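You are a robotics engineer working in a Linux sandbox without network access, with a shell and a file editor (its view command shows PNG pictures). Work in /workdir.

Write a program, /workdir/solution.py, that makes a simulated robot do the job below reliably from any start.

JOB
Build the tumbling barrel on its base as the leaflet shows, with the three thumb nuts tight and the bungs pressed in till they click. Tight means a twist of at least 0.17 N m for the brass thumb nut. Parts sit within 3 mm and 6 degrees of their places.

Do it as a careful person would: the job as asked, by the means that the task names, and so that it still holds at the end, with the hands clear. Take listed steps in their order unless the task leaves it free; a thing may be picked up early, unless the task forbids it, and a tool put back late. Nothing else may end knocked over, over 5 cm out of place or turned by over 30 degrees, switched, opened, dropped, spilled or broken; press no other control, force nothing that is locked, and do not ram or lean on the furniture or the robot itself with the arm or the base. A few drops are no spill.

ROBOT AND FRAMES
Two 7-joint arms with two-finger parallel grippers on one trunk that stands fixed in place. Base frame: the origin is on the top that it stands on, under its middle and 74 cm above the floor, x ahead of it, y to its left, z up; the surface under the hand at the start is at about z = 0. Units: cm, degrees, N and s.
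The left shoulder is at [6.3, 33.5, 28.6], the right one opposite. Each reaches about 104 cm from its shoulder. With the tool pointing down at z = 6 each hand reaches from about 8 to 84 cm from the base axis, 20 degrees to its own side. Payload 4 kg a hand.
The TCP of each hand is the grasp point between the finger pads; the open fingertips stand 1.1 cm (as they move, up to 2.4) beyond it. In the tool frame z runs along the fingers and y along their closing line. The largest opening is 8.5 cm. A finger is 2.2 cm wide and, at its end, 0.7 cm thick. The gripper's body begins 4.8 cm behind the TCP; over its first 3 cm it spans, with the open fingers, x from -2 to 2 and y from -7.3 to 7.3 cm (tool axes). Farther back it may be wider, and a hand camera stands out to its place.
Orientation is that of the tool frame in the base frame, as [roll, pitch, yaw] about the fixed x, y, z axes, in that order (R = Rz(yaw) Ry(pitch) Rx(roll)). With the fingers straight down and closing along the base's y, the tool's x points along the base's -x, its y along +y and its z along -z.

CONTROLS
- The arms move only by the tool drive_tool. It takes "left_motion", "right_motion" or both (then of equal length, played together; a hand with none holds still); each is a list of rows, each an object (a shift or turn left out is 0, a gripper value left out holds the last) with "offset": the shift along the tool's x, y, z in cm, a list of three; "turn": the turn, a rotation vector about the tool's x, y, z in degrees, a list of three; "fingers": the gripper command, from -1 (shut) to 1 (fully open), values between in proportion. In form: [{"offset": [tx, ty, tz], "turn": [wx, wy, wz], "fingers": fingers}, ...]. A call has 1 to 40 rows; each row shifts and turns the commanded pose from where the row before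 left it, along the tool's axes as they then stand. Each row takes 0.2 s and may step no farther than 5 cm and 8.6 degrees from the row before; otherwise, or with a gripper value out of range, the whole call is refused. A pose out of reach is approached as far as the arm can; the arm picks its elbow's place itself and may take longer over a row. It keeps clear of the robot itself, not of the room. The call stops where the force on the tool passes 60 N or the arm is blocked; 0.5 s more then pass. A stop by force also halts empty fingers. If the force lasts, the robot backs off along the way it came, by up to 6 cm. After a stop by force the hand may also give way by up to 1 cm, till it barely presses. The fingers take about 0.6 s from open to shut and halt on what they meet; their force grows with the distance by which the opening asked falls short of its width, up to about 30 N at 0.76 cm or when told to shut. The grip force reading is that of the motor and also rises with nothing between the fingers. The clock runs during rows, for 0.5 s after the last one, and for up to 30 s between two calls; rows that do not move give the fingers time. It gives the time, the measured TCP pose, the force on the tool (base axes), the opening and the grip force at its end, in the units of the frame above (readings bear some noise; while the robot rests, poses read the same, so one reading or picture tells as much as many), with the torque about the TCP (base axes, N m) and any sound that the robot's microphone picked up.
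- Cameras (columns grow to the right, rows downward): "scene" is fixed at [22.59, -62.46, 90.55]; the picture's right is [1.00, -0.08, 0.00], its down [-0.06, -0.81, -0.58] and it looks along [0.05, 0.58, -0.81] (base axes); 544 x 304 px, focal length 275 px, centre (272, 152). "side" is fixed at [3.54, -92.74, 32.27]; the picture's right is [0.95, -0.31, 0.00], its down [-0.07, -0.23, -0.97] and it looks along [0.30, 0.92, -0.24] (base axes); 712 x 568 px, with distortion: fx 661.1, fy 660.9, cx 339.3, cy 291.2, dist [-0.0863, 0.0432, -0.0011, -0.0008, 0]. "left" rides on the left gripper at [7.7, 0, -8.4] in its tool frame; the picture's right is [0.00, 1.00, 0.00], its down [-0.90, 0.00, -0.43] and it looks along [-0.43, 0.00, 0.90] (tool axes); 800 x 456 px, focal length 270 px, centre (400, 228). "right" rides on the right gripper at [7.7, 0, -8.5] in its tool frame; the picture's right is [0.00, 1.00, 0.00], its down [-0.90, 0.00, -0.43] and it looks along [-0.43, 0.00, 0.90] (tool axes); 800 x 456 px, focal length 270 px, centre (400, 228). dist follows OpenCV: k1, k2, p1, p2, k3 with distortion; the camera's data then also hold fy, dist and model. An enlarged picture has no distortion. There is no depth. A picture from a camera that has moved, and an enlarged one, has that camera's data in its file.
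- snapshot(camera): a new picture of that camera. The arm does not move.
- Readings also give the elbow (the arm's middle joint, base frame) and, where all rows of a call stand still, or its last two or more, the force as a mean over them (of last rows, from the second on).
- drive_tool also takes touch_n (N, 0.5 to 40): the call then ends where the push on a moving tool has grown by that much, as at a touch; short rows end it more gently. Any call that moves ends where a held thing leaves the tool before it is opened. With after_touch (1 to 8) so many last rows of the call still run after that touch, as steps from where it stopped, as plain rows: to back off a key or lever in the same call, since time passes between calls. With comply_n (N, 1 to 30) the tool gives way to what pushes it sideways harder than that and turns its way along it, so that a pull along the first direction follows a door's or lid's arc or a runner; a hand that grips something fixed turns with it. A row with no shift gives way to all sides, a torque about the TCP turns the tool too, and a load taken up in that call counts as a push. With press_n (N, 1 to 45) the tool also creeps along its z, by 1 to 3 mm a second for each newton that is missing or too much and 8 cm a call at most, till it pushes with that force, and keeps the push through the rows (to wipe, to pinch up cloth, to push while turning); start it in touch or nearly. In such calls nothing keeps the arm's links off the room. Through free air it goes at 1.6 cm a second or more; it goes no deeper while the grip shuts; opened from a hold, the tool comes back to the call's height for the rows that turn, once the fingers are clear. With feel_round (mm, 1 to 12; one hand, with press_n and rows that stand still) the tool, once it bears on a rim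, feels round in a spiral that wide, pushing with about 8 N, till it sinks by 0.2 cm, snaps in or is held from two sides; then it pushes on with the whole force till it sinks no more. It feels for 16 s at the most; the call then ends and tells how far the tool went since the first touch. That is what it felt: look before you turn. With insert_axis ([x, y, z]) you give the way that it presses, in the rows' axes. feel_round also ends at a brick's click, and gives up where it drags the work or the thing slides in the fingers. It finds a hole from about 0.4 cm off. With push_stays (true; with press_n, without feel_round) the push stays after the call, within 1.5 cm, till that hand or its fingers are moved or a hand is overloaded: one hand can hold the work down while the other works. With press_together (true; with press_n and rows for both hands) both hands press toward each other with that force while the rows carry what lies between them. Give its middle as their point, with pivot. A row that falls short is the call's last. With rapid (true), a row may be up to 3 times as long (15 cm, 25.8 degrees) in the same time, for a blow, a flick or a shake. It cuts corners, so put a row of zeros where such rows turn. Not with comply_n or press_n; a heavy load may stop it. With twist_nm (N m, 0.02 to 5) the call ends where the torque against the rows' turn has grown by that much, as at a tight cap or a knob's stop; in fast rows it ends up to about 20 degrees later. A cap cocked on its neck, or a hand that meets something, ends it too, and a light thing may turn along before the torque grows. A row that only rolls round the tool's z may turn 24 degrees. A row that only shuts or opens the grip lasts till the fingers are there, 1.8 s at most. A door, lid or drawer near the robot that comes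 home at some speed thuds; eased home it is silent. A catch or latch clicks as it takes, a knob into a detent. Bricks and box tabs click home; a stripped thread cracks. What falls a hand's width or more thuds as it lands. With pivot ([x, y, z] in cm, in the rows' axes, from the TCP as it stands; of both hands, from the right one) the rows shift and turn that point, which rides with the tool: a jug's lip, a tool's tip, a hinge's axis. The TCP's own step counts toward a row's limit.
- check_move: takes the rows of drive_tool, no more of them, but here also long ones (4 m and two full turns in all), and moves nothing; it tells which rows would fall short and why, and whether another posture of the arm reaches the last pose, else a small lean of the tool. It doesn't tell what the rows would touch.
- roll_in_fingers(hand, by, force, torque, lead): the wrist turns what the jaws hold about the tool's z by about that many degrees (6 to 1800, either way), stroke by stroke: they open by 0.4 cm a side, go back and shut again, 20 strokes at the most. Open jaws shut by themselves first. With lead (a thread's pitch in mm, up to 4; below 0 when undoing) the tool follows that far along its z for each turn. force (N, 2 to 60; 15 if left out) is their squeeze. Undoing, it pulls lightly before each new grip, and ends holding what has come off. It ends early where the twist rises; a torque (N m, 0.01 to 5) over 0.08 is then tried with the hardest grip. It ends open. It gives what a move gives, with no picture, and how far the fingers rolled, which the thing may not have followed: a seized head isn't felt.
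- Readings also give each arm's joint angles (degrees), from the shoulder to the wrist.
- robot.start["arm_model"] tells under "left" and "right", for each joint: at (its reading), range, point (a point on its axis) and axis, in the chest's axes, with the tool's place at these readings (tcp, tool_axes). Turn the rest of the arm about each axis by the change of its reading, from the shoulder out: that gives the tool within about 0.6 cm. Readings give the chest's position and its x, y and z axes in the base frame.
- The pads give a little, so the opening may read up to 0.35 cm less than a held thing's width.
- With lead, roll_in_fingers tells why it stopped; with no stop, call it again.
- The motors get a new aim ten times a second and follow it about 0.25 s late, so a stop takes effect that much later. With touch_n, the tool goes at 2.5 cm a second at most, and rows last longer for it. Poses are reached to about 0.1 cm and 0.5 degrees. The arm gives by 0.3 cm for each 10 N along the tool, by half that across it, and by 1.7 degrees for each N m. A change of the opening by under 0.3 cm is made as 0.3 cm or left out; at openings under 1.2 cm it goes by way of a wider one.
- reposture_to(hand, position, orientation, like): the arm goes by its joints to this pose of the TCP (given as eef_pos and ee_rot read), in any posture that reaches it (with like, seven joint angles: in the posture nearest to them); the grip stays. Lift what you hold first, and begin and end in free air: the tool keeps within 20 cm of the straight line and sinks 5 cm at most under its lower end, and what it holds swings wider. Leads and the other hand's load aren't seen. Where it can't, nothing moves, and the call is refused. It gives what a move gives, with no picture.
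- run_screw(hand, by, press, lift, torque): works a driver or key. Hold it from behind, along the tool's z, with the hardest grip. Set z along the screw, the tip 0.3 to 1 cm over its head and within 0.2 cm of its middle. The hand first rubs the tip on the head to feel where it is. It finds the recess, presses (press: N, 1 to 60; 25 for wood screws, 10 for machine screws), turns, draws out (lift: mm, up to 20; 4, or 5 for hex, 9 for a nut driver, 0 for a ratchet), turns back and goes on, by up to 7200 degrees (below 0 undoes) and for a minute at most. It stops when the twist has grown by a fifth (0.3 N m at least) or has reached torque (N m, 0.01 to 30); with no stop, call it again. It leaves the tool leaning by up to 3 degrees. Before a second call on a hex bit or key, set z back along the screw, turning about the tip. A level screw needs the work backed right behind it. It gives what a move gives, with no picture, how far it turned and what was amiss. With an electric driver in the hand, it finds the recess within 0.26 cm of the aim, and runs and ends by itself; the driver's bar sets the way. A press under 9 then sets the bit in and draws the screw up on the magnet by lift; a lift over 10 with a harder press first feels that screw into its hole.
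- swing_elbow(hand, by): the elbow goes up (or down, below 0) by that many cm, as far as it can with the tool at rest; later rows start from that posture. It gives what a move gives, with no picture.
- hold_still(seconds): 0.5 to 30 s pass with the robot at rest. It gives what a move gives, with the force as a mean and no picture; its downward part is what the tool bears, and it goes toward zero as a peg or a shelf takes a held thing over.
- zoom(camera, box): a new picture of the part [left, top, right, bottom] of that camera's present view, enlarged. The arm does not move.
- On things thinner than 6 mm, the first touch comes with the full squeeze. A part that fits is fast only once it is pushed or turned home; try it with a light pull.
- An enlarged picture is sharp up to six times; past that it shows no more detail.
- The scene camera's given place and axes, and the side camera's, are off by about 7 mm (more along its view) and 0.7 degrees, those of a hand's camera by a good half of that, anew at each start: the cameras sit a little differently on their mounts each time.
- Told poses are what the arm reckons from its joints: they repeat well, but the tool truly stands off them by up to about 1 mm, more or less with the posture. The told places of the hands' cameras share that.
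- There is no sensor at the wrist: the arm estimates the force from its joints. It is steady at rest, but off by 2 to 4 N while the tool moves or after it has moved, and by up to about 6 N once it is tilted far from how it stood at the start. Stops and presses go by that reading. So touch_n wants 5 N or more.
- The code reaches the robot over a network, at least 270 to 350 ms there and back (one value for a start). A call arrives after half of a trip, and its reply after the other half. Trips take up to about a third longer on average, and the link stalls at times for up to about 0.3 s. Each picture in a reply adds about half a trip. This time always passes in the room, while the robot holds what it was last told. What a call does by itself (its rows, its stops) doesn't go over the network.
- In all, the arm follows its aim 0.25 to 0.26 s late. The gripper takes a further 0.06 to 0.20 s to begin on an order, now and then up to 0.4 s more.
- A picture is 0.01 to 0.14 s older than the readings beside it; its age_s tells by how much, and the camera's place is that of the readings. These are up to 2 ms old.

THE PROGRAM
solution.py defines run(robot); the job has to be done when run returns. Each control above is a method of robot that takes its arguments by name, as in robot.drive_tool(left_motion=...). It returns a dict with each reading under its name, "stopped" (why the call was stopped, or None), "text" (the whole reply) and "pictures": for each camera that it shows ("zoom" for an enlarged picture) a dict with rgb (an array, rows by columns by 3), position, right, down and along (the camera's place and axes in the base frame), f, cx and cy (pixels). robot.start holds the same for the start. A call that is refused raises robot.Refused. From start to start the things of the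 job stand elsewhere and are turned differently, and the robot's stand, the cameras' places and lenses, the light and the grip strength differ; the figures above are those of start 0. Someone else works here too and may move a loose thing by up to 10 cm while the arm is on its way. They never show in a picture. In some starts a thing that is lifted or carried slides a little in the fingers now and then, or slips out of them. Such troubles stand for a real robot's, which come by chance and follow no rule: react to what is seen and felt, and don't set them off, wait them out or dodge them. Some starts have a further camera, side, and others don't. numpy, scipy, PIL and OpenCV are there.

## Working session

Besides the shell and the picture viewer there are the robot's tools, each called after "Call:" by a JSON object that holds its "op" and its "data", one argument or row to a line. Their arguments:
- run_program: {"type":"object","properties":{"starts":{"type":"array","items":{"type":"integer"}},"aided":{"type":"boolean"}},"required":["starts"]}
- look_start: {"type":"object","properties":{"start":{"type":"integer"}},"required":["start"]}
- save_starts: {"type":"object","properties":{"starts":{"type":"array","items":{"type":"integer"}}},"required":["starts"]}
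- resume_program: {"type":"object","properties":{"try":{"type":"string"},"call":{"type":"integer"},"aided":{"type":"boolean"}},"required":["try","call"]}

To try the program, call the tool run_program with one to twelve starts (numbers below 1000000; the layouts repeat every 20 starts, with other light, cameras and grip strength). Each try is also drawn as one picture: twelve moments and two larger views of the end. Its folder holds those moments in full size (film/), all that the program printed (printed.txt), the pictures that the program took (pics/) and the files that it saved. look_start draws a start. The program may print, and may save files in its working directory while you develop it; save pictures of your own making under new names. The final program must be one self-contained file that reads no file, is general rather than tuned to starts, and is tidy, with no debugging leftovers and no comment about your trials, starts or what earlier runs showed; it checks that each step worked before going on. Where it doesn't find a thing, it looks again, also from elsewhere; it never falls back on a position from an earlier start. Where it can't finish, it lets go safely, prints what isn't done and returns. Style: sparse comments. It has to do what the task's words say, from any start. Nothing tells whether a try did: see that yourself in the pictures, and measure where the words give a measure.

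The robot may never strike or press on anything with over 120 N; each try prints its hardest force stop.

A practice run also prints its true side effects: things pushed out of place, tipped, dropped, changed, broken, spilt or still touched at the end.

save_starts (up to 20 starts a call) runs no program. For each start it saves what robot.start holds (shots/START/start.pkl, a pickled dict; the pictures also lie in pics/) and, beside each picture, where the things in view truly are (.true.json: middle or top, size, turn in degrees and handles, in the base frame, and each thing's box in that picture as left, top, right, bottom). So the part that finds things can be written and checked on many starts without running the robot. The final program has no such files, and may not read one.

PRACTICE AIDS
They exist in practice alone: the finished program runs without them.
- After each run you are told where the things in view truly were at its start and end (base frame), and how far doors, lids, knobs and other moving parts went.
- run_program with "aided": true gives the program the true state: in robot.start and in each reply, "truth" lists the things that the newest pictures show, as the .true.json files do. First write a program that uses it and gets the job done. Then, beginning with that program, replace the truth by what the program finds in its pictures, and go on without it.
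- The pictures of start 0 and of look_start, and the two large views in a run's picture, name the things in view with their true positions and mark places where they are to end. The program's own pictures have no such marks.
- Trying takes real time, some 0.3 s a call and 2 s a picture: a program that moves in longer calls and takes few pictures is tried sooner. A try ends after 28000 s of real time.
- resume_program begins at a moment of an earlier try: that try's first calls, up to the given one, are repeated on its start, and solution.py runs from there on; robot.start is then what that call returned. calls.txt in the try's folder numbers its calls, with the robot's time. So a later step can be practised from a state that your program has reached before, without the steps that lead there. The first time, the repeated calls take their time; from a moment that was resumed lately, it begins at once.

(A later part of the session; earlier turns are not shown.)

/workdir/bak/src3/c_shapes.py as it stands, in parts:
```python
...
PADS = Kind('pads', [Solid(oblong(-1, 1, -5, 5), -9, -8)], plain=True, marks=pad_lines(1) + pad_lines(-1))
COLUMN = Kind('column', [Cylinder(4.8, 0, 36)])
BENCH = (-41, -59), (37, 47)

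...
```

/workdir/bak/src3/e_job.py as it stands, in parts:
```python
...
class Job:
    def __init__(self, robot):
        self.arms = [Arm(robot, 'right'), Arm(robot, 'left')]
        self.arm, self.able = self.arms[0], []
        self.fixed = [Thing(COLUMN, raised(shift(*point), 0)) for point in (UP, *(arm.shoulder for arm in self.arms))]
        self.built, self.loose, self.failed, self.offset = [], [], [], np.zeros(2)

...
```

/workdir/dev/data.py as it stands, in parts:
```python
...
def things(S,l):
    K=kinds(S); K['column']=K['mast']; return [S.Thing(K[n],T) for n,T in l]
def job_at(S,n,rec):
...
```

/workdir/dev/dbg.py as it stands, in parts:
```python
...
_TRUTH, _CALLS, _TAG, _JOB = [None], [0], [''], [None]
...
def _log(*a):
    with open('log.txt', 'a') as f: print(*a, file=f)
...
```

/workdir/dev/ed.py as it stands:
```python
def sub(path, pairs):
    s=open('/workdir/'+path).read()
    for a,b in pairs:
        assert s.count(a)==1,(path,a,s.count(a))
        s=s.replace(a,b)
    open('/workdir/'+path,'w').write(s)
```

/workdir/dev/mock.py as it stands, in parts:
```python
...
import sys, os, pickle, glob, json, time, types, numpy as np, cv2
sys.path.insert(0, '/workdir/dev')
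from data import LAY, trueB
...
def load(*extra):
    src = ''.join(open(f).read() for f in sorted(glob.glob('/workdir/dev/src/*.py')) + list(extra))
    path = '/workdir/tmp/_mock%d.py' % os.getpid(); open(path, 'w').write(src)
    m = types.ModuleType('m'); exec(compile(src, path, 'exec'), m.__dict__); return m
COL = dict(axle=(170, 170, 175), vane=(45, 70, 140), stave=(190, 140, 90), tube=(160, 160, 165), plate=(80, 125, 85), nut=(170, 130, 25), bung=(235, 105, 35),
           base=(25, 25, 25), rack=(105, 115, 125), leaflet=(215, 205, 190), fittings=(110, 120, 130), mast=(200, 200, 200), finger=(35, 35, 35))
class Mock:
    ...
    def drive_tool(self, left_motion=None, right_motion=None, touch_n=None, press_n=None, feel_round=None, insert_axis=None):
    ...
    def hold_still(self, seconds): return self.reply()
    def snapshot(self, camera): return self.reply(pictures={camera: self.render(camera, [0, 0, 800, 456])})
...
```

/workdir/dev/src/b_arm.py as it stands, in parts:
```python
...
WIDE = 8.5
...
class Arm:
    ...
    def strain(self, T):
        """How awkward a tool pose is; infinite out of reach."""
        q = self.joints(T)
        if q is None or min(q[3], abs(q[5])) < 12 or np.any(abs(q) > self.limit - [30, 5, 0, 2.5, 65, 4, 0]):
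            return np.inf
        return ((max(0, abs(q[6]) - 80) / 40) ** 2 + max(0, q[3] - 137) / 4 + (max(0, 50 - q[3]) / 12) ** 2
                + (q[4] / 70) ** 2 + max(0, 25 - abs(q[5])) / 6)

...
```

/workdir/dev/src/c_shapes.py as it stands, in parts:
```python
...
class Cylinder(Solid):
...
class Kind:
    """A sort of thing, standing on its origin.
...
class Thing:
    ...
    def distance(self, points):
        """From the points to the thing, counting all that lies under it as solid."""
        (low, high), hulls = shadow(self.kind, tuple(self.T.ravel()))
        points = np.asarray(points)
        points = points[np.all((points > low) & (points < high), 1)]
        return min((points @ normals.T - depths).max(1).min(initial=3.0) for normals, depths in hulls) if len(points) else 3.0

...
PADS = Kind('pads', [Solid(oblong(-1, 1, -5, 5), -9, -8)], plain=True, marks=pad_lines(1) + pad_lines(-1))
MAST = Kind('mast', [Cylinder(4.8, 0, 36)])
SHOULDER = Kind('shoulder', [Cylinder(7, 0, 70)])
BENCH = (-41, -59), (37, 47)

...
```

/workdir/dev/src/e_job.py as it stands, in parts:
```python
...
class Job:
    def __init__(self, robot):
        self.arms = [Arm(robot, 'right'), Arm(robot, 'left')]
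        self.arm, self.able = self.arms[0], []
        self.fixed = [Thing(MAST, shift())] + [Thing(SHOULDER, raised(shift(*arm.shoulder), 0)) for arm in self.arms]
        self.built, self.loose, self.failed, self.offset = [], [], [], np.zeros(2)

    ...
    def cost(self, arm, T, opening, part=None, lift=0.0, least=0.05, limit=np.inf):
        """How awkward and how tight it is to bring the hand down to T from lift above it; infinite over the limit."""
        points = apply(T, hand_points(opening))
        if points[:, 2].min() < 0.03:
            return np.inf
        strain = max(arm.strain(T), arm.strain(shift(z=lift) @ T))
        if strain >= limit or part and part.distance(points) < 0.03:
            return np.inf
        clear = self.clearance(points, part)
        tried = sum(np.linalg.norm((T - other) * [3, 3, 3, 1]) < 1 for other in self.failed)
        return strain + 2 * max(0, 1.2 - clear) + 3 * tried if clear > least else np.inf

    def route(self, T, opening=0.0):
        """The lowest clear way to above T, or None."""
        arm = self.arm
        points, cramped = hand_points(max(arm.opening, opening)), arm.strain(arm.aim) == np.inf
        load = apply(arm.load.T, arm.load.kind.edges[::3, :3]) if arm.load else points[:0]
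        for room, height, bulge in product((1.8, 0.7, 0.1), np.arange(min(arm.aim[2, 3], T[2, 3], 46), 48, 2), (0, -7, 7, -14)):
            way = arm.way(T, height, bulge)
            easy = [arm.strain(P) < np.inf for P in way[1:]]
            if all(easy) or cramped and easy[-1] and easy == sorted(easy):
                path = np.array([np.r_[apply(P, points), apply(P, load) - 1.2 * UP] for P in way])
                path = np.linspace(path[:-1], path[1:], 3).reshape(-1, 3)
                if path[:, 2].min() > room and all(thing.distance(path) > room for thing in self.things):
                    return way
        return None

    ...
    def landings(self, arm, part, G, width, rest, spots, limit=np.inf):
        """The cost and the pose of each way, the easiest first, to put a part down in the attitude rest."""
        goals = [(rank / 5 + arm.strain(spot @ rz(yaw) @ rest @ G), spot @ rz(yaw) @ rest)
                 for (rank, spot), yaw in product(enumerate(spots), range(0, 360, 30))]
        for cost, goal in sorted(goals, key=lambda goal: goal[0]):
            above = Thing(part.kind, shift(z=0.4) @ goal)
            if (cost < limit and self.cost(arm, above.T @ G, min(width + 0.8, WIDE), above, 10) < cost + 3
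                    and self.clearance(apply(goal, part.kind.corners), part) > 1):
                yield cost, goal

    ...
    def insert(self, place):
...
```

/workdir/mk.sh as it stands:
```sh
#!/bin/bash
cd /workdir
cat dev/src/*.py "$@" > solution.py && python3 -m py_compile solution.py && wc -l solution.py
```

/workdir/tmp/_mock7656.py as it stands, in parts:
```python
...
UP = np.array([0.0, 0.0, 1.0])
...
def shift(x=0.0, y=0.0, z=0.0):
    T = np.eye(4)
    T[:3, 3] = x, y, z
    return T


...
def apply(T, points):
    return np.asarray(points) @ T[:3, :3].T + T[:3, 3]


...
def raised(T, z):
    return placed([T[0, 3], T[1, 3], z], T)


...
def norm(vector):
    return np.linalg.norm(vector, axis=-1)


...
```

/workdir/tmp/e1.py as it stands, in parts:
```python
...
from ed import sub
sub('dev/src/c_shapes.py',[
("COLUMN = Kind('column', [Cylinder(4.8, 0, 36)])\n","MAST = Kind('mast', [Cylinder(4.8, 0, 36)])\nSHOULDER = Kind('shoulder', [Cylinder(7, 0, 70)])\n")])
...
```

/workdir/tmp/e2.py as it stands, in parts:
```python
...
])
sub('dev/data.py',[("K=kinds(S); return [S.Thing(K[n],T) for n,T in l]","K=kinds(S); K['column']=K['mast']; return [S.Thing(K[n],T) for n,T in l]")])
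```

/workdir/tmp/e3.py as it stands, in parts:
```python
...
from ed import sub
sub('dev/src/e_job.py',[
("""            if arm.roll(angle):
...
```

```bash
cd /workdir; cat > dev/x9.py <<'E'

def run(robot):
    def drive(rows, **k):
        return robot.drive_tool(left_motion=rows, **k)
    def show(tag, r):
        print(tag, np.round(r['left_eef_pos'], 2), r['left_ee_rot'], 'F', r['left_ft_force'], r['left_opening'], r['left_grip_force'], (r.get('stopped') or '')[:60], r.get('heard') or '')
        return r
    def R(r): return Rotation.from_euler('xyz', r['left_ee_rot'], degrees=True).as_matrix()
    r = show('start', drive([{}, {}, {}]))
    up = R(r)[2]
    for press, to in ((10, -1), (20, -1), (35, -1), (20, 6.55 / 4.26 - 1)):
        show('near', drive([{'fingers': 7.3 / 4.26 - 1}, {}, {}]))
        show('press %d' % press, drive([{}] * 10, press_n=press, insert_axis=(-up).tolist()))
        show(' shut', drive([{'fingers': to}, {}, {}], press_n=press, insert_axis=(-up).tolist()))
        for i in range(4):
            r = show('  lift', drive([{'offset': (0.25 * up).tolist()}] * 2))
        robot.snapshot(camera='left')
        if r['left_opening'] > 6:
            show('  wait', robot.hold_still(seconds=5))
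        show('  open', drive([{'fingers': 7.8 / 4.26 - 1}, {}, {}]) if r['left_opening'] < 6 else drive([{}]))
        r = show('  back', drive([{'offset': (-(r['left_eef_pos'][2] - 2.0) / 5 * up).tolist()}] * 5))
        drive([{'fingers': 7.8 / 4.26 - 1}, {}, {}])
E
./mk.sh dev/x9.py
```

```text
1494 solution.py
```

Call:
{"op": "resume_program", "data": {
  "try": "030_start72",
  "call": 268
}}

```text
start 72: the program ran to its end; ended at 626 s after 46 calls; force stops 0; side effects: none; picture: runs/031_start72/film.png
truly, at the start (base frame, cm): wooden stave middle [26.5, 8.0, 5.6], turned -90.0 degrees; wooden stave middle [30.5, 8.0, 5.6], turned -90.0 degrees; wooden stave middle [34.5, 8.0, 5.6], turned -90.0 degrees; wooden stave middle [38.5, 8.0, 5.6], turned -90.0 degrees; wooden stave middle [42.5, 8.0, 5.6], turned -90.0 degrees; wooden stave middle [46.5, 8.0, 5.6], turned -90.0 degrees; blue vane middle [26.5, 17.5, 5.5], turned -90.0 degrees; blue vane middle [31.0, 17.5, 5.5], turned -90.0 degrees; blue vane middle [35.5, 17.5, 5.5], turned -90.0 degrees; six-sided axle middle [44.0, 17.5, 7.6], turned -90.0 degrees; spacer tube middle [29.5, 24.4, 5.6], turned -90.0 degrees; spacer tube middle [36.5, 24.4, 5.6], turned -90.0 degrees; spacer tube middle [43.5, 24.4, 5.6], turned -90.0 degrees; green end plate middle [26.1, -37.1, 1.9], turned 79.0 degrees; brass thumb nut middle [20.1, -13.3, 0.8], turned 63.0 degrees; orange bung middle [47.2, -34.3, 1.6], turned -156.0 degrees
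truly, at the end (base frame, cm): wooden stave middle [60.4, 34.8, 0.4], turned 72.0 degrees; wooden stave middle [33.7, -14.9, 5.8], turned 150.0 degrees; wooden stave middle [30.9, -10.0, 5.8], turned 90.0 degrees; wooden stave middle [33.7, -5.2, 5.8], turned 30.0 degrees; wooden stave middle [39.3, -5.1, 5.8], turned -30.0 degrees; wooden stave middle [42.1, -10.0, 5.8], turned -90.0 degrees; blue vane middle [36.5, -13.2, 5.7], turned -90.0 degrees; blue vane middle [33.7, -8.4, 5.7], turned -30.0 degrees; blue vane middle [39.3, -8.4, 5.7], turned 30.0 degrees; six-sided axle middle [36.5, -10.0, 7.8], turned -120.0 degrees; spacer tube middle [29.5, 24.4, 5.6], turned -90.0 degrees; spacer tube middle [36.5, 24.4, 5.6], turned -90.0 degrees; spacer tube middle [43.5, 24.4, 5.6], turned -90.0 degrees; green end plate middle [26.1, -37.1, 1.9], turned 79.0 degrees; brass thumb nut middle [20.1, -13.3, 0.8], turned 63.0 degrees; orange bung middle [43.8, -36.4, 1.2], turned 125.0 degrees
-31.9] F [-0.1, 0.5, -1.1] 7.85 0.0  
  back [60.18 30.69  2.28] [-179.4, 13.2, -31.7] F [-0.9, 1.1, 4.7] 7.89 1.2  
near [60.29 30.75  2.45] [-179.0, 13.0, -31.4] F [-0.3, 2.8, 7.6] 7.39 3.7  
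press 20 [60.51 30.61  1.65] [179.8, 12.4, -31.8] F [-2.6, 1.1, 20.4] 7.85 9.7  
 shut [60.39 30.03  2.71] [179.3, 12.2, -32.4] F [0.0, -1.3, 3.5] 0.0 24.4 stopped in row 1 (left hand): the held thing left the tool;  
  lift [60.45 29.96  3.11] [179.3, 12.2, -32.4] F [1.0, 0.4, 0.5] 0.0 24.6  
  lift [60.47 29.97  3.57] [179.3, 12.2, -32.4] F [2.1, 0.2, -0.9] 0.0 23.9  
  lift [60.4  30.    4.03] [179.3, 12.2, -32.4] F [0.8, -1.6, -1.3] 0.0 23.8  
  lift [60.38 29.99  4.51] [179.3, 12.2, -32.4] F [-0.2, -0.4, -1.6] 0.0 23.8  
  open [60.37 30.    4.56] [179.3, 12.2, -32.4] F [0.1, -1.1, -1.9] 7.75 0.1  
  back [60.52 30.04  2.36] [179.7, 12.2, -32.2] F [-1.9, 3.1, 6.5] 7.85 2.4  
near [60.62 30.12  2.46] [-179.8, 12.0, -31.8] F [-1.3, 3.2, 7.4] 7.42 2.4  
press 35 [60.59 29.19  0.54] [179.0, 11.3, -32.9] F [-12.6, -6.7, 33.7] 8.55 12.6  
 shut [60.59 29.19  0.53] [179.0, 11.3, -32.9] F [-13.5, -6.6, 36.0] 8.55 13.0  
  lift [60.74 29.45  0.08] [179.6, 11.6, -32.6] F [-2.7, -4.9, 15.7] 8.61 8.7  
  lift [60.74 29.46  0.21] [179.5, 11.8, -32.7] F [0.5, -4.8, 7.7] 8.48 6.8  
  lift [60.77 29.56  1.05] [179.5, 11.3, -32.6] F [-1.6, 1.4, 6.6] 7.29 4.1 stopped in row 2 (left hand): the held thing left the tool;  
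  lift [61.13 29.48  2.61] [179.6, 10.2, -32.7] F [1.2, 2.1, 10.4] 1.68 21.1 stopped in row 2 (left hand): the held thing left the tool;  
  open [61.01 29.03  2.68] [179.5, 10.6, -32.8] F [-1.3, -0.9, -0.1] 7.75 0.1  
  back [61.31 29.61  1.93] [-179.6, 10.4, -32.2] F [2.5, 2.8, 12.5] 8.09 7.1  
near [61.04 29.12  1.74] [179.1, 10.4, -32.9] F [1.5, -0.9, 9.4] 7.59 3.1  
press 20 [61.02 29.13  1.59] [178.5, 10.4, -33.1] F [-3.9, 0.8, 20.9] 7.79 8.7  
 shut [60.98 28.88  1.84] [178.0, 10.3, -33.3] F [-4.8, -1.2, 20.6] 7.0 6.6  
  lift [60.99 28.91  1.89] [178.5, 10.5, -33.0] F [-1.6, -1.2, 12.4] 6.93 4.2  
  lift [60.91 29.05  1.97] [179.1, 10.7, -32.7] F [0.2, -0.8, 5.2] 6.8 1.6  
  lift [60.74 29.2   2.19] [179.2, 10.9, -32.7] F [-0.2, 0.6, 1.3] 6.73 0.2  
  lift [60.79 29.3   2.78] [179.4, 10.8, -32.5] F [1.2, 1.5, 1.7] 6.57 1.0  
  wait [60.78 29.29  2.78] [179.5, 10.8, -32.6] F [1.8, 1.8, 1.9] 6.57 1.5  
  open [60.78 29.29  2.78] [179.5, 10.8, -32.6] F [1.8, 1.7, 1.9] 6.57 1.5  
  back [60.93 29.52  2.56] [-179.6, 10.7, -32.1] F [-1.6, 4.6, 12.0] 6.73 4.3
```

```bash
cd /workdir; head -30 runs/031_start72/printed.txt
```

```text
start [59.88 30.68  1.97] [-179.7, 13.8, -31.7] F [-0.4, -0.9, -1.7] 7.79 0.0  
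near [59.88 30.68  1.97] [-179.7, 13.8, -31.7] F [-0.4, -0.9, -1.7] 7.29 0.1  
press 10 [60.04 30.66  1.8 ] [180.0, 13.1, -32.0] F [-0.3, 0.6, 10.2] 7.13 4.1  
 shut [60.1  30.62  2.01] [-180.0, 13.3, -31.8] F [-1.1, 0.5, 10.5] 6.6 28.5  
  lift [60.09 30.6   2.27] [-179.7, 13.2, -31.7] F [2.7, -0.8, 5.2] 6.37 28.0  
  lift [60.1  30.61  2.75] [-179.7, 13.2, -31.8] F [2.4, -1.0, 5.2] 5.87 25.0  
  lift [60.12 30.67  3.41] [-179.8, 13.2, -31.9] F [1.7, 0.8, 0.3] 0.0 21.9 stopped in row 2 (left hand): the held thing left the tool;  
  lift [60.12 30.67  3.85] [-179.8, 13.2, -31.9] F [-0.1, 0.5, -1.2] 0.0 21.8  
  open [60.12 30.68  3.83] [-179.8, 13.2, -31.9] F [-0.1, 0.5, -1.1] 7.85 0.0  
  back [60.18 30.69  2.28] [-179.4, 13.2, -31.7] F [-0.9, 1.1, 4.7] 7.89 1.2  
near [60.29 30.75  2.45] [-179.0, 13.0, -31.4] F [-0.3, 2.8, 7.6] 7.39 3.7  
press 20 [60.51 30.61  1.65] [179.8, 12.4, -31.8] F [-2.6, 1.1, 20.4] 7.85 9.7  
 shut [60.39 30.03  2.71] [179.3, 12.2, -32.4] F [0.0, -1.3, 3.5] 0.0 24.4 stopped in row 1 (left hand): the held thing left the tool;  
  lift [60.45 29.96  3.11] [179.3, 12.2, -32.4] F [1.0, 0.4, 0.5] 0.0 24.6  
  lift [60.47 29.97  3.57] [179.3, 12.2, -32.4] F [2.1, 0.2, -0.9] 0.0 23.9  
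  lift [60.4  30.    4.03] [179.3, 12.2, -32.4] F [0.8, -1.6, -1.3] 0.0 23.8  
  lift [60.38 29.99  4.51] [179.3, 12.2, -32.4] F [-0.2, -0.4, -1.6] 0.0 23.8  
  open [60.37 30.    4.56] [179.3, 12.2, -32.4] F [0.1, -1.1, -1.9] 7.75 0.1  
  back [60.52 30.04  2.36] [179.7, 12.2, -32.2] F [-1.9, 3.1, 6.5] 7.85 2.4  
near [60.62 30.12  2.46] [-179.8, 12.0, -31.8] F [-1.3, 3.2, 7.4] 7.42 2.4  
press 35 [60.59 29.19  0.54] [179.0, 11.3, -32.9] F [-12.6, -6.7, 33.7] 8.55 12.6  
 shut [60.59 29.19  0.53] [179.0, 11.3, -32.9] F [-13.5, -6.6, 36.0] 8.55 13.0  
  lift [60.74 29.45  0.08] [179.6, 11.6, -32.6] F [-2.7, -4.9, 15.7] 8.61 8.7  
  lift [60.74 29.46  0.21] [179.5, 11.8, -32.7] F [0.5, -4.8, 7.7] 8.48 6.8  
  lift [60.77 29.56  1.05] [179.5, 11.3, -32.6] F [-1.6, 1.4, 6.6] 7.29 4.1 stopped in row 2 (left hand): the held thing left the tool;  
  lift [61.13 29.48  2.61] [179.6, 10.2, -32.7] F [1.2, 2.1, 10.4] 1.68 21.1 stopped in row 2 (left hand): the held thing left the tool;  
  open [61.01 29.03  2.68] [179.5, 10.6, -32.8] F [-1.3, -0.9, -0.1] 7.75 0.1  
  back [61.31 29.61  1.93] [-179.6, 10.4, -32.2] F [2.5, 2.8, 12.5] 8.09 7.1  
near [61.04 29.12  1.74] [179.1, 10.4, -32.9] F [1.5, -0.9, 9.4] 7.59 3.1  
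press 20 [61.02 29.13  1.59] [178.5, 10.4, -33.1] F [-3.9, 0.8, 20.9] 7.79 8.7  
```

```bash
cd /workdir; cat > tmp/e4.py <<'E'
import sys; sys.path.insert(0,'/workdir/dev')
from ed import sub
sub('dev/src/c_shapes.py',[
("MAST = Kind('mast', [Cylinder(4.8, 0, 36)])\nSHOULDER = Kind('shoulder', [Cylinder(7, 0, 70)])\n","COLUMN = Kind('column', [Cylinder(4.8, 0, 36)])\n")])
sub('dev/src/b_arm.py',[
("""            return np.inf
        return ((max(0""","""            return np.inf
        if norm((T[:3, 3] - self.links[2] * T[:3, 2] - self.shoulder * [1, -1, 1])[:2]) < 18:
            return np.inf
        return ((max(0"""),
('"""How awkward a tool pose is; infinite out of reach."""','"""How awkward a tool pose is; infinite out of reach or with the wrist at the other arm."""')])
sub('dev/src/e_job.py',[
("        self.fixed = [Thing(MAST, shift())] + [Thing(SHOULDER, raised(shift(*arm.shoulder), 0)) for arm in self.arms]\n",
"        self.fixed = [Thing(COLUMN, raised(shift(*point), 0)) for point in (UP, *(arm.shoulder for arm in self.arms))]\n"),
("""        for room, height, bulge in product(""","""        spare = {thing: thing.distance(apply(raised(arm.aim, 30), np.r_[points, load])) - 0.1 for thing in self.things}
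        for room, height, bulge in product("""),
("all(thing.distance(path) > room for thing in self.things)","all(thing.distance(path) > min(room, spare[thing]) for thing in self.things)"),
("""            above = Thing(part.kind, shift(z=0.4) @ goal)
            if (cost < limit and self.cost(arm, above.T @ G, min(width + 0.8, WIDE), above, 10) < cost + 3
""","""            T = shift(z=0.4) @ goal
            if (cost < limit and self.cost(arm, T @ G, min(width + 0.8, WIDE), None if arm.load else Thing(part.kind, T), 10) < cost + 3
"""),
])
sub('dev/data.py',[("K['column']=K['mast']","K['mast']=K['shoulder']=K['column']")])
sub('dev/mock.py',[("mast=(200","column=(200")])
E
python3 tmp/e4.py; cat > dev/drop.py <<'E'

_P = dict(axle=0.5, vane=0.3, stave=0.2, tube=0.3, plate=0.5, nut=0.3, bung=0.3)
_run2 = run
def run(robot):
    rng = np.random.default_rng(int(abs(robot.start['pictures']['scene']['position'][0]) * 1e4) + 1)
    f, seen = robot.drive_tool, set()
    def g(**kw):
        job = _JOB[0]
        key = 'left_motion' if 'left_motion' in kw else 'right_motion'
        rows = kw[key]
        if job and job.arm.load and len(kw) == 1 and len(rows) > 5 and _TAG[0] == 'insert' and len(job.built) not in seen:
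            seen.add(len(job.built))
            if rng.random() < _P[job.arm.load.kind.name]:
                k = int(rng.integers(1, len(rows)))
                rows = rows[:k + 4] + [{} for _ in range(max(0, k + 4 - len(rows)))]
                rows[k]['fingers'] = float((job.arm.opening + 0.8) / 4.26 - 1)
                _log('DROPPED', job.arm.load.kind.name, 'row', k, 'of', len(kw[key]))
                f(**{key: rows})
                r = f(**{key: [{}, {}, {'fingers': -1}, {}, {}]})
                r['stopped'] = 'dropped'
                return r
        return f(**kw)
    robot.drive_tool = g
    _run2(robot)
E
./mk.sh dev/dbg.py dev/drop.py; L=$(grep -n 'slipped' runs/030_start76/log.txt | head -1 | cut -d: -f1); sed -n "$((L-2)),$((L+60))p" runs/030_start76/log.txt | cut -c1-170 | grep -v '^  #'
```

```text
1585 solution.py
> insert [-0.   -3.24  0.8 ] yaw -90.0 lean 0.0 cpu 15
!!! insert Setback it slipped out of the fingers
> search vane [21.13 17.3   4.  ] cpu 15
    best [105, 107, 109, 111] search vane 0.78 [0.77 0.77 0.77 0.78 0.77 0.78 0.17 0.19] [ 8.92 22.54  0.91] yaw -97.8 lean 82.5 moved [-9.69  0.97 -1.39] ERR [ 0.06 -0.0
> examine vane [ 8.92 22.54  0.91] yaw -97.8 lean 82.5 cpu 19
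    best [113, 115] examine vane 0.71 [0.71 0.71] [ 8.93 22.55  0.82] yaw -98.1 lean 82.0 moved [ 0.    0.02 -0.08] ERR [ 0.06 -0.01  0.  ] tilt 98
  -> examine True cpu 19
> restage vane [ 8.93 22.55  0.82] yaw -98.1 lean 82.0 [ 26.58 -13.23   0.8 ] yaw -89.8 lean 0.0 cpu 19
  -> restage False cpu 20
> restage vane [ 8.93 22.55  0.82] yaw -98.1 lean 82.0 [ 26.58 -13.23   0.8 ] yaw -89.8 lean 0.0 cpu 20
  -> restage False cpu 21
> restage tube [19.48 24.41  0.59] yaw 0.2 lean 0.1 cpu 21
> take tube [19.48 24.41  0.59] yaw 0.2 lean 0.1 left [ 0.32 -0.19 10.06] yaw -30.0 lean 165.0   cpu 22
    fit [118] take tube 0.90 [19.52 24.39  0.58] yaw 0.2 lean 0.1 moved [ 0.05 -0.02 -0.  ] ERR [ 0.03 -0.01 -0.02] tilt 0
    fit [120] take tube 0.76 [19.49 24.42  0.59] yaw 0.2 lean 0.1 moved [-0.03  0.02  0.  ] ERR [-0.    0.01 -0.01] tilt 0
> put_down  cpu 23
    best [124] put_down tube 0.73 [0.73 0.72 0.77] [46.43 24.14 13.91] yaw 30.2 lean 0.1 moved [-0.02  0.04  0.01] ERR [0.02 0.03 0.01] tilt 0
    best [126] put_down tube 0.74 [0.74 0.74 0.79] [46.54 24.06  0.73] yaw 30.2 lean 0.2 moved [-0.03  0.02 -0.  ] ERR [-0.07  0.05 -0.07] tilt 0
  -> restage True cpu 24
> restage vane [ 8.93 22.55  0.82] yaw -98.1 lean 82.0 [ 26.58 -13.23   0.8 ] yaw -89.8 lean 0.0 cpu 24
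> take vane [ 8.93 22.55  0.82] yaw -98.1 lean 82.0 right [ 0.37 -1.76  7.98] yaw -90.0 lean 150.0   cpu 25
    fit [136] take vane 0.70 [ 8.87 22.5   0.83] yaw -97.9 lean 82.1 moved [-0.06 -0.05  0.01] ERR [ 0.   -0.05  0.01] tilt 98
    fit [138] take vane 0.67 [ 8.81 22.45  0.82] yaw -97.8 lean 82.1 moved [-0.06 -0.05 -0.01] ERR [-0.06 -0.09 -0.  ] tilt 98
!!! take Setback the fingers met something
!!! restage Setback the fingers met something
> examine vane [ 8.81 22.45  0.82] yaw -97.8 lean 82.1 cpu 26
    best [144, 146] examine vane 0.70 [0.7 0.7] [ 8.92 22.54  0.79] yaw -97.9 lean 82.7 moved [ 0.11  0.08 -0.03] ERR [ 0.06 -0.03 -0.09] tilt 98
  -> examine True cpu 26
> restage vane [ 8.92 22.54  0.79] yaw -97.9 lean 82.7 [ 26.58 -13.23   0.8 ] yaw -89.8 lean 0.0 cpu 26
  -> restage False cpu 27
> restage tube [26.48 24.43  0.57] yaw 0.2 lean 0.1 cpu 27
> take tube [26.48 24.43  0.57] yaw 0.2 lean 0.1 right [ 0.   -0.    9.93] yaw 150.0 lean 180.0   cpu 28
    fit [149] take tube 0.90 [26.42 24.41  0.57] yaw 0.2 lean 0.1 moved [-0.06 -0.02 -0.  ] ERR [-0.08  0.01 -0.03] tilt 0
```

Call:
{"op": "run_program", "data": {
  "starts": [80,81,83,84,85,86,87,88],
  "aided": true
}}

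```text
start 80: the program ran to its end; ended at 2708 s after 921 calls; force stops 0; side effects: none; picture: runs/032_start80/film.png
truly, at the start (base frame, cm): wooden stave middle [21.5, 18.0, 5.6], turned -90.0 degrees; wooden stave middle [25.5, 18.0, 5.6], turned -90.0 degrees; wooden stave middle [29.5, 18.0, 5.6], turned -90.0 degrees; wooden stave middle [33.5, 18.0, 5.6], turned -90.0 degrees; wooden stave middle [37.5, 18.0, 5.6], turned -90.0 degrees; wooden stave middle [41.5, 18.0, 5.6], turned -90.0 degrees; blue vane middle [21.5, 27.5, 5.5], turned -90.0 degrees; blue vane middle [26.0, 27.5, 5.5], turned -90.0 degrees; blue vane middle [30.5, 27.5, 5.5], turned -90.0 degrees; six-sided axle middle [39.0, 27.5, 7.6], turned -90.0 degrees; spacer tube middle [24.5, 34.4, 5.6], turned -90.0 degrees; spacer tube middle [31.5, 34.4, 5.6], turned -90.0 degrees; spacer tube middle [38.5, 34.4, 5.6], turned -90.0 degrees; green end plate middle [23.4, -25.3, 1.9], turned -86.0 degrees; brass thumb nut middle [54.3, -25.1, 0.8], turned 86.0 degrees; orange bung middle [43.5, -43.7, 1.2], turned 137.0 degrees
truly, at the end (base frame, cm): wooden stave middle [34.2, -4.6, 5.8], turned -150.0 degrees; wooden stave middle [28.6, -4.7, 5.9], turned 150.0 degrees; wooden stave middle [25.6, 0.0, 5.8], turned 90.0 degrees; wooden stave middle [28.7, 4.8, 5.8], turned 30.0 degrees; wooden stave middle [34.3, 4.8, 5.8], turned -30.0 degrees; wooden stave middle [37.4, 0.0, 5.8], turned 90.0 degrees; blue vane middle [34.2, 1.6, 5.7], turned -150.0 degrees; blue vane middle [31.3, -3.2, 5.7], turned 90.0 degrees; blue vane middle [28.7, 1.6, 5.7], turned -30.0 degrees; six-sided axle middle [31.5, 0.0, 7.8], turned 120.0 degrees; spacer tube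 middle [24.2, -4.3, 5.8], turned -180.0 degrees; spacer tube middle [31.5, 8.4, 5.8], turned -89.0 degrees; spacer tube middle [38.8, -4.3, 5.8], turned -53.0 degrees; green end plate middle [25.8, -8.7, 8.6], turned -102.0 degrees; brass thumb nut middle [54.3, -25.1, 0.8], turned 86.0 degrees; orange bung middle [43.5, -43.7, 1.2], turned 137.0 degrees
axle: it slipped out of the fingers
vane: it slipped out of the fingers
vane: it slipped out of the fingers
stave: it slipped out of the fingers
tube: it slipped out of the fingers
plate: it slipped out of the fingers
Stopped: no plate is to be found. Not mounted: plate, nut, nut, nut, bung, bung, bung.

start 81: the program ran to its end; ended at 48 s after 16 calls; force stops 0; side effects: none; picture: runs/032_start81/film.png
truly, at the start (base frame, cm): wooden stave middle [26.5, -12.0, 5.6], turned -90.0 degrees; wooden stave middle [30.5, -12.0, 5.6], turned -90.0 degrees; wooden stave middle [34.5, -12.0, 5.6], turned -90.0 degrees; wooden stave middle [38.5, -12.0, 5.6], turned -90.0 degrees; wooden stave middle [42.5, -12.0, 5.6], turned -90.0 degrees; wooden stave middle [46.5, -12.0, 5.6], turned -90.0 degrees; blue vane middle [26.5, -2.5, 5.5], turned -90.0 degrees; blue vane middle [31.0, -2.5, 5.5], turned -90.0 degrees; blue vane middle [35.5, -2.5, 5.5], turned -90.0 degrees; six-sided axle middle [44.0, -2.5, 7.6], turned -90.0 degrees; spacer tube middle [29.5, 4.4, 5.6], turned -90.0 degrees; spacer tube middle [36.5, 4.4, 5.6], turned -90.0 degrees; spacer tube middle [43.5, 4.4, 5.6], turned -90.0 degrees; green end plate middle [22.4, -56.4, 1.9], turned -65.0 degrees; brass thumb nut middle [39.7, -68.5, 0.8], turned 93.0 degrees; orange bung middle [61.4, -57.0, 1.2], turned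 146.0 degrees
truly, at the end (base frame, cm): wooden stave middle [26.5, -12.0, 5.6], turned -90.0 degrees; wooden stave middle [30.5, -12.0, 5.6], turned -90.0 degrees; wooden stave middle [34.5, -12.0, 5.6], turned -90.0 degrees; wooden stave middle [38.5, -12.0, 5.6], turned -90.0 degrees; wooden stave middle [42.5, -12.0, 5.6], turned -90.0 degrees; wooden stave middle [46.5, -12.0, 5.6], turned -90.0 degrees; blue vane middle [26.5, -2.5, 5.5], turned -90.0 degrees; blue vane middle [31.0, -2.5, 5.5], turned -90.0 degrees; blue vane middle [35.5, -2.5, 5.5], turned -90.0 degrees; six-sided axle middle [44.0, -2.5, 7.6], turned -90.0 degrees; spacer tube middle [29.5, 4.4, 5.6], turned -90.0 degrees; spacer tube middle [36.5, 4.4, 5.6], turned -90.0 degrees; spacer tube middle [43.5, 4.4, 5.6], turned -90.0 degrees; green end plate middle [22.4, -56.4, 1.9], turned -65.0 degrees; brass thumb nut middle [39.7, -68.5, 0.8], turned 93.0 degrees; orange bung middle [61.4, -57.0, 1.2], turned 146.0 degrees
there is no clear way
there is no clear way
there is no clear way
Stopped: the work is not to be found. Not mounted: axle, vane, vane, vane, stave, stave, stave, stave, stave, stave, tube, tube, tube, plate, nut, nut, nut, bung, bung, bung.

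start 83: the program ran to its end; ended at 515 s after 207 calls; force stops 0; side effects: none; picture: runs/032_start83/film.png
truly, at the start (base frame, cm): wooden stave middle [21.5, 8.0, 5.6], turned -90.0 degrees; wooden stave middle [25.5, 8.0, 5.6], turned -90.0 degrees; wooden stave middle [29.5, 8.0, 5.6], turned -90.0 degrees; wooden stave middle [33.5, 8.0, 5.6], turned -90.0 degrees; wooden stave middle [37.5, 8.0, 5.6], turned -90.0 degrees; wooden stave middle [41.5, 8.0, 5.6], turned -90.0 degrees; blue vane middle [21.5, 17.5, 5.5], turned -90.0 degrees; blue vane middle [26.0, 17.5, 5.5], turned -90.0 degrees; blue vane middle [30.5, 17.5, 5.5], turned -90.0 degrees; six-sided axle middle [39.0, 17.5, 7.6], turned -90.0 degrees; spacer tube middle [24.5, 24.4, 5.6], turned -90.0 degrees; spacer tube middle [31.5, 24.4, 5.6], turned -90.0 degrees; spacer tube middle [38.5, 24.4, 5.6], turned -90.0 degrees; green end plate middle [22.9, -33.0, 1.9], turned -98.0 degrees; brass thumb nut middle [39.6, -32.8, 0.9], turned -135.0 degrees; orange bung middle [44.7, -13.0, 1.2], turned -123.0 degrees
truly, at the end (base frame, cm): wooden stave middle [35.6, -60.0, 5.0], turned 150.0 degrees; wooden stave middle [52.6, 15.2, 0.6], turned -30.0 degrees; wooden stave middle [55.5, -52.0, 5.0], turned 180.0 degrees; wooden stave middle [15.4, -56.1, 5.0], turned -150.0 degrees; wooden stave middle [37.5, 8.0, 5.6], turned -90.0 degrees; wooden stave middle [41.5, 8.0, 5.6], turned -90.0 degrees; blue vane middle [34.3, -8.4, 5.7], turned 31.0 degrees; blue vane middle [28.7, -8.5, 5.7], turned 150.0 degrees; blue vane middle [26.9, 5.0, 2.1], turned -180.0 degrees; six-sided axle middle [31.5, -10.0, 7.8], turned -120.0 degrees; spacer tube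 middle [24.5, 24.4, 5.6], turned -90.0 degrees; spacer tube middle [31.5, 24.4, 5.6], turned -90.0 degrees; spacer tube middle [38.5, 24.4, 5.6], turned -90.0 degrees; green end plate middle [22.9, -33.0, 1.9], turned -98.0 degrees; brass thumb nut middle [39.6, -32.8, 0.9], turned -135.0 degrees; orange bung middle [44.7, -13.0, 1.2], turned -123.0 degrees
vane: it slipped out of the fingers
Stopped: no vane is within reach. Not mounted: vane, stave, stave, stave, stave, stave, stave, tube, tube, tube, plate, nut, nut, nut, bung, bung, bung.

start 84: the program ran to its end; ended at 208 s after 74 calls; force stops 0; side effects: none; picture: runs/032_start84/film.png
truly, at the start (base frame, cm): wooden stave middle [21.5, -7.0, 5.6], turned -90.0 degrees; wooden stave middle [25.5, -7.0, 5.6], turned -90.0 degrees; wooden stave middle [29.5, -7.0, 5.6], turned -90.0 degrees; wooden stave middle [33.5, -7.0, 5.6], turned -90.0 degrees; wooden stave middle [37.5, -7.0, 5.6], turned -90.0 degrees; wooden stave middle [41.5, -7.0, 5.6], turned -90.0 degrees; blue vane middle [21.5, 2.5, 5.5], turned -90.0 degrees; blue vane middle [26.0, 2.5, 5.5], turned -90.0 degrees; blue vane middle [30.5, 2.5, 5.5], turned -90.0 degrees; six-sided axle middle [39.0, 2.5, 7.6], turned -90.0 degrees; spacer tube middle [24.5, 9.4, 5.6], turned -90.0 degrees; spacer tube middle [31.5, 9.4, 5.6], turned -90.0 degrees; spacer tube middle [38.5, 9.4, 5.6], turned -90.0 degrees; green end plate middle [16.9, -52.2, 1.9], turned 20.0 degrees; brass thumb nut middle [32.9, -58.7, 0.8], turned 126.0 degrees; orange bung middle [60.2, -65.8, 1.2], turned 62.0 degrees
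truly, at the end (base frame, cm): wooden stave middle [21.5, -7.0, 5.6], turned -90.0 degrees; wooden stave middle [25.5, -7.0, 5.6], turned -90.0 degrees; wooden stave middle [29.5, -7.0, 5.6], turned -90.0 degrees; wooden stave middle [33.5, -7.0, 5.6], turned -90.0 degrees; wooden stave middle [37.5, -7.0, 5.6], turned -90.0 degrees; wooden stave middle [41.5, -7.0, 5.6], turned -90.0 degrees; blue vane middle [21.5, 2.5, 5.5], turned -90.0 degrees; blue vane middle [26.0, 2.5, 5.5], turned -90.0 degrees; blue vane middle [30.5, 2.5, 5.5], turned -90.0 degrees; six-sided axle middle [39.0, 2.5, 7.6], turned -90.0 degrees; spacer tube middle [24.5, 9.4, 5.6], turned -90.0 degrees; spacer tube middle [31.5, 9.4, 5.6], turned -90.0 degrees; spacer tube middle [38.5, 9.4, 5.6], turned -90.0 degrees; green end plate middle [16.9, -52.2, 1.9], turned 20.0 degrees; brass thumb nut middle [32.9, -58.7, 0.8], turned 126.0 degrees; orange bung middle [60.2, -65.8, 1.2], turned 62.0 degrees
there is no clear way
there is no clear way
there is no clear way
Stopped: the work is not to be found. Not mounted: axle, vane, vane, vane, stave, stave, stave, stave, stave, stave, tube, tube, tube, plate, nut, nut, nut, bung, bung, bung.

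start 85: the program ran to its end; ended at 941 s after 471 calls; force stops 0; side effects: none; picture: runs/032_start85/film.png
truly, at the start (base frame, cm): wooden stave middle [26.5, 18.0, 5.6], turned -90.0 degrees; wooden stave middle [30.5, 18.0, 5.6], turned -90.0 degrees; wooden stave middle [34.5, 18.0, 5.6], turned -90.0 degrees; wooden stave middle [38.5, 18.0, 5.6], turned -90.0 degrees; wooden stave middle [42.5, 18.0, 5.6], turned -90.0 degrees; wooden stave middle [46.5, 18.0, 5.6], turned -90.0 degrees; blue vane middle [26.5, 27.5, 5.5], turned -90.0 degrees; blue vane middle [31.0, 27.5, 5.5], turned -90.0 degrees; blue vane middle [35.5, 27.5, 5.5], turned -90.0 degrees; six-sided axle middle [44.0, 27.5, 7.6], turned -90.0 degrees; spacer tube middle [29.5, 34.4, 5.6], turned -90.0 degrees; spacer tube middle [36.5, 34.4, 5.6], turned -90.0 degrees; spacer tube middle [43.5, 34.4, 5.6], turned -90.0 degrees; green end plate middle [27.0, -23.6, 1.9], turned 176.0 degrees; brass thumb nut middle [63.0, -27.1, 0.8], turned 7.0 degrees; orange bung middle [49.7, 1.0, 1.2], turned -91.0 degrees
truly, at the end (base frame, cm): wooden stave middle [60.6, 29.9, 5.0], turned -29.0 degrees; wooden stave middle [35.3, -37.6, 0.4], turned -30.0 degrees; wooden stave middle [64.5, -38.0, 5.0], turned -150.0 degrees; wooden stave middle [44.5, -49.9, 5.0], turned 180.0 degrees; wooden stave middle [42.5, 18.0, 5.6], turned -90.0 degrees; wooden stave middle [46.5, 18.0, 5.6], turned -90.0 degrees; blue vane middle [28.1, 12.0, 1.8], turned 5.0 degrees; blue vane middle [33.7, 1.6, 5.7], turned -30.0 degrees; blue vane middle [39.3, 1.6, 5.7], turned -150.0 degrees; six-sided axle middle [36.5, 0.0, 7.8], turned 180.0 degrees; spacer tube middle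 [29.5, 34.4, 5.6], turned -90.0 degrees; spacer tube middle [36.5, 34.4, 5.6], turned -90.0 degrees; spacer tube middle [43.5, 34.4, 5.6], turned -90.0 degrees; green end plate middle [27.0, -23.6, 1.9], turned 176.0 degrees; brass thumb nut middle [63.0, -27.1, 0.8], turned 7.0 degrees; orange bung middle [49.7, 1.0, 1.2], turned -91.0 degrees
vane: it slipped out of the fingers
Stopped: a vane could not be mounted. Not mounted: vane, stave, stave, stave, stave, stave, stave, tube, tube, tube, plate, nut, nut, nut, bung, bung, bung.

start 86: the program ran to its end; ended at 1851 s after 625 calls; force stops 0; side effects: none; picture: runs/032_start86/film.png
truly, at the start (base frame, cm): wooden stave middle [26.5, 8.0, 5.6], turned -90.0 degrees; wooden stave middle [30.5, 8.0, 5.6], turned -90.0 degrees; wooden stave middle [34.5, 8.0, 5.6], turned -90.0 degrees; wooden stave middle [38.5, 8.0, 5.6], turned -90.0 degrees; wooden stave middle [42.5, 8.0, 5.6], turned -90.0 degrees; wooden stave middle [46.5, 8.0, 5.6], turned -90.0 degrees; blue vane middle [26.5, 17.5, 5.5], turned -90.0 degrees; blue vane middle [31.0, 17.5, 5.5], turned -90.0 degrees; blue vane middle [35.5, 17.5, 5.5], turned -90.0 degrees; six-sided axle middle [44.0, 17.5, 7.6], turned -90.0 degrees; spacer tube middle [29.5, 24.4, 5.6], turned -90.0 degrees; spacer tube middle [36.5, 24.4, 5.6], turned -90.0 degrees; spacer tube middle [43.5, 24.4, 5.6], turned -90.0 degrees; green end plate middle [23.1, -31.4, 1.9], turned 3.0 degrees; brass thumb nut middle [60.4, -43.8, 0.8], turned 153.0 degrees; orange bung middle [56.5, -56.5, 1.2], turned 33.0 degrees
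truly, at the end (base frame, cm): wooden stave middle [39.2, -14.9, 5.8], turned -150.0 degrees; wooden stave middle [33.6, -14.8, 5.8], turned 150.0 degrees; wooden stave middle [30.9, -9.9, 5.8], turned -90.0 degrees; wooden stave middle [33.7, -5.1, 5.8], turned 30.0 degrees; wooden stave middle [39.2, -5.1, 5.8], turned -30.0 degrees; wooden stave middle [42.0, -10.0, 5.8], turned -90.0 degrees; blue vane middle [36.4, -13.2, 5.7], turned -90.0 degrees; blue vane middle [33.7, -8.4, 5.7], turned -30.0 degrees; blue vane middle [39.3, -8.4, 5.7], turned 30.0 degrees; six-sided axle middle [36.4, -10.0, 7.8], turned 180.0 degrees; spacer tube middle [43.8, -14.4, 5.8], turned 135.0 degrees; spacer tube middle [29.0, -14.2, 5.8], turned -61.0 degrees; spacer tube middle [36.5, -1.5, 5.8], turned -168.0 degrees; green end plate middle [36.4, -9.9, 11.9], turned 30.0 degrees; brass thumb nut middle [29.1, -14.2, 12.4], turned -109.0 degrees; orange bung middle [55.8, -31.4, 1.3], turned -120.0 degrees
stave: it slipped out of the fingers
tube: it slipped out of the fingers
plate: it slipped out of the fingers
bung: it slipped out of the fingers
Stopped: no bung is within reach. Not mounted: bung.

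start 87: the program ran to its end; ended at 1215 s after 568 calls; force stops 1, the hardest at 66 N; side effects: none; picture: runs/032_start87/film.png
truly, at the start (base frame, cm): wooden stave middle [26.5, -2.0, 5.6], turned -90.0 degrees; wooden stave middle [30.5, -2.0, 5.6], turned -90.0 degrees; wooden stave middle [34.5, -2.0, 5.6], turned -90.0 degrees; wooden stave middle [38.5, -2.0, 5.6], turned -90.0 degrees; wooden stave middle [42.5, -2.0, 5.6], turned -90.0 degrees; wooden stave middle [46.5, -2.0, 5.6], turned -90.0 degrees; blue vane middle [26.5, 7.5, 5.5], turned -90.0 degrees; blue vane middle [31.0, 7.5, 5.5], turned -90.0 degrees; blue vane middle [35.5, 7.5, 5.5], turned -90.0 degrees; six-sided axle middle [44.0, 7.5, 7.6], turned -90.0 degrees; spacer tube middle [29.5, 14.4, 5.6], turned -90.0 degrees; spacer tube middle [36.5, 14.4, 5.6], turned -90.0 degrees; spacer tube middle [43.5, 14.4, 5.6], turned -90.0 degrees; green end plate middle [25.6, -44.6, 1.9], turned -10.0 degrees; brass thumb nut middle [53.2, -53.4, 0.8], turned -54.0 degrees; orange bung middle [49.3, -31.0, 1.4], turned 0.0 degrees
truly, at the end (base frame, cm): wooden stave middle [26.5, -2.0, 5.6], turned -90.0 degrees; wooden stave middle [30.5, -2.0, 5.6], turned -90.0 degrees; wooden stave middle [34.5, -2.0, 5.6], turned -90.0 degrees; wooden stave middle [38.9, -2.0, 5.6], turned -90.0 degrees; wooden stave middle [42.5, -2.0, 5.6], turned -90.0 degrees; wooden stave middle [64.6, -53.9, 5.0], turned -30.0 degrees; blue vane middle [33.7, -18.4, 5.7], turned -30.0 degrees; blue vane middle [39.3, -18.4, 5.7], turned -150.0 degrees; blue vane middle [36.8, -3.2, 2.3], turned 180.0 degrees; six-sided axle middle [36.5, -20.0, 7.8], turned 120.0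 degrees; spacer tube middle [29.5, 14.4, 5.6], turned -90.0 degrees; spacer tube middle [36.5, 14.4, 5.6], turned -90.0 degrees; spacer tube middle [43.5, 14.4, 5.6], turned -90.0 degrees; green end plate middle [25.6, -44.6, 1.9], turned -10.0 degrees; brass thumb nut middle [53.2, -53.4, 0.8], turned -54.0 degrees; orange bung middle [49.3, -31.0, 1.4], turned 0.0 degrees
axle: it slipped out of the fingers
axle: the arm was held up
vane: it slipped out of the fingers
Stopped: a vane could not be mounted. Not mounted: vane, stave, stave, stave, stave, stave, stave, tube, tube, tube, plate, nut, nut, nut, bung, bung, bung.

start 88: the program ran to its end; ended at 1800 s after 733 calls; force stops 6, the hardest at 78 N; side effects: none; picture: runs/032_start88/film.png
truly, at the start (base frame, cm): wooden stave middle [21.5, 8.0, 5.6], turned -90.0 degrees; wooden stave middle [25.5, 8.0, 5.6], turned -90.0 degrees; wooden stave middle [29.5, 8.0, 5.6], turned -90.0 degrees; wooden stave middle [33.5, 8.0, 5.6], turned -90.0 degrees; wooden stave middle [37.5, 8.0, 5.6], turned -90.0 degrees; wooden stave middle [41.5, 8.0, 5.6], turned -90.0 degrees; blue vane middle [21.5, 17.5, 5.5], turned -90.0 degrees; blue vane middle [26.0, 17.5, 5.5], turned -90.0 degrees; blue vane middle [30.5, 17.5, 5.5], turned -90.0 degrees; six-sided axle middle [39.0, 17.5, 7.6], turned -90.0 degrees; spacer tube middle [24.5, 24.4, 5.6], turned -90.0 degrees; spacer tube middle [31.5, 24.4, 5.6], turned -90.0 degrees; spacer tube middle [38.5, 24.4, 5.6], turned -90.0 degrees; green end plate middle [26.8, -33.1, 1.9], turned 97.0 degrees; brass thumb nut middle [51.1, -35.2, 0.8], turned 47.0 degrees; orange bung middle [47.6, -55.5, 1.2], turned -34.0 degrees
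truly, at the end (base frame, cm): wooden stave middle [33.8, 6.9, 2.6], turned -98.0 degrees; wooden stave middle [28.7, -14.8, 5.8], turned 150.0 degrees; wooden stave middle [25.9, -10.0, 5.8], turned 90.0 degrees; wooden stave middle [28.6, -5.2, 5.8], turned 30.0 degrees; wooden stave middle [34.3, -5.1, 5.8], turned -30.0 degrees; wooden stave middle [37.4, -10.0, 5.8], turned -90.0 degrees; blue vane middle [28.8, -8.4, 5.7], turned -30.0 degrees; blue vane middle [34.2, -8.4, 5.7], turned 30.0 degrees; blue vane middle [31.5, -13.2, 5.7], turned -90.0 degrees; six-sided axle middle [31.5, -10.0, 7.8], turned 0.0 degrees; spacer tube middle [24.5, 24.4, 5.6], turned -90.0 degrees; spacer tube middle [31.5, 24.4, 5.6], turned -90.0 degrees; spacer tube middle [38.5, 24.4, 5.6], turned -90.0 degrees; green end plate middle [26.8, -33.1, 1.9], turned 97.0 degrees; brass thumb nut middle [51.1, -35.2, 0.8], turned 47.0 degrees; orange bung middle [47.6, -55.5, 1.2], turned -34.0 degrees
axle: it slipped out of the fingers
vane: it slipped out of the fingers
vane: it slipped out of the fingers
vane: the arm was held up
vane: the fingers met something
vane: the arm was held up
vane: the arm was held up
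vane: the fingers met something
vane: the arm was held up
vane: the arm was held up
vane: the arm was held up
vane: the fingers met something
stave: it slipped out of the fingers
Stopped: no stave is within reach. Not mounted: stave, tube, tube, tube, plate, nut, nut, nut, bung, bung, bung.
```

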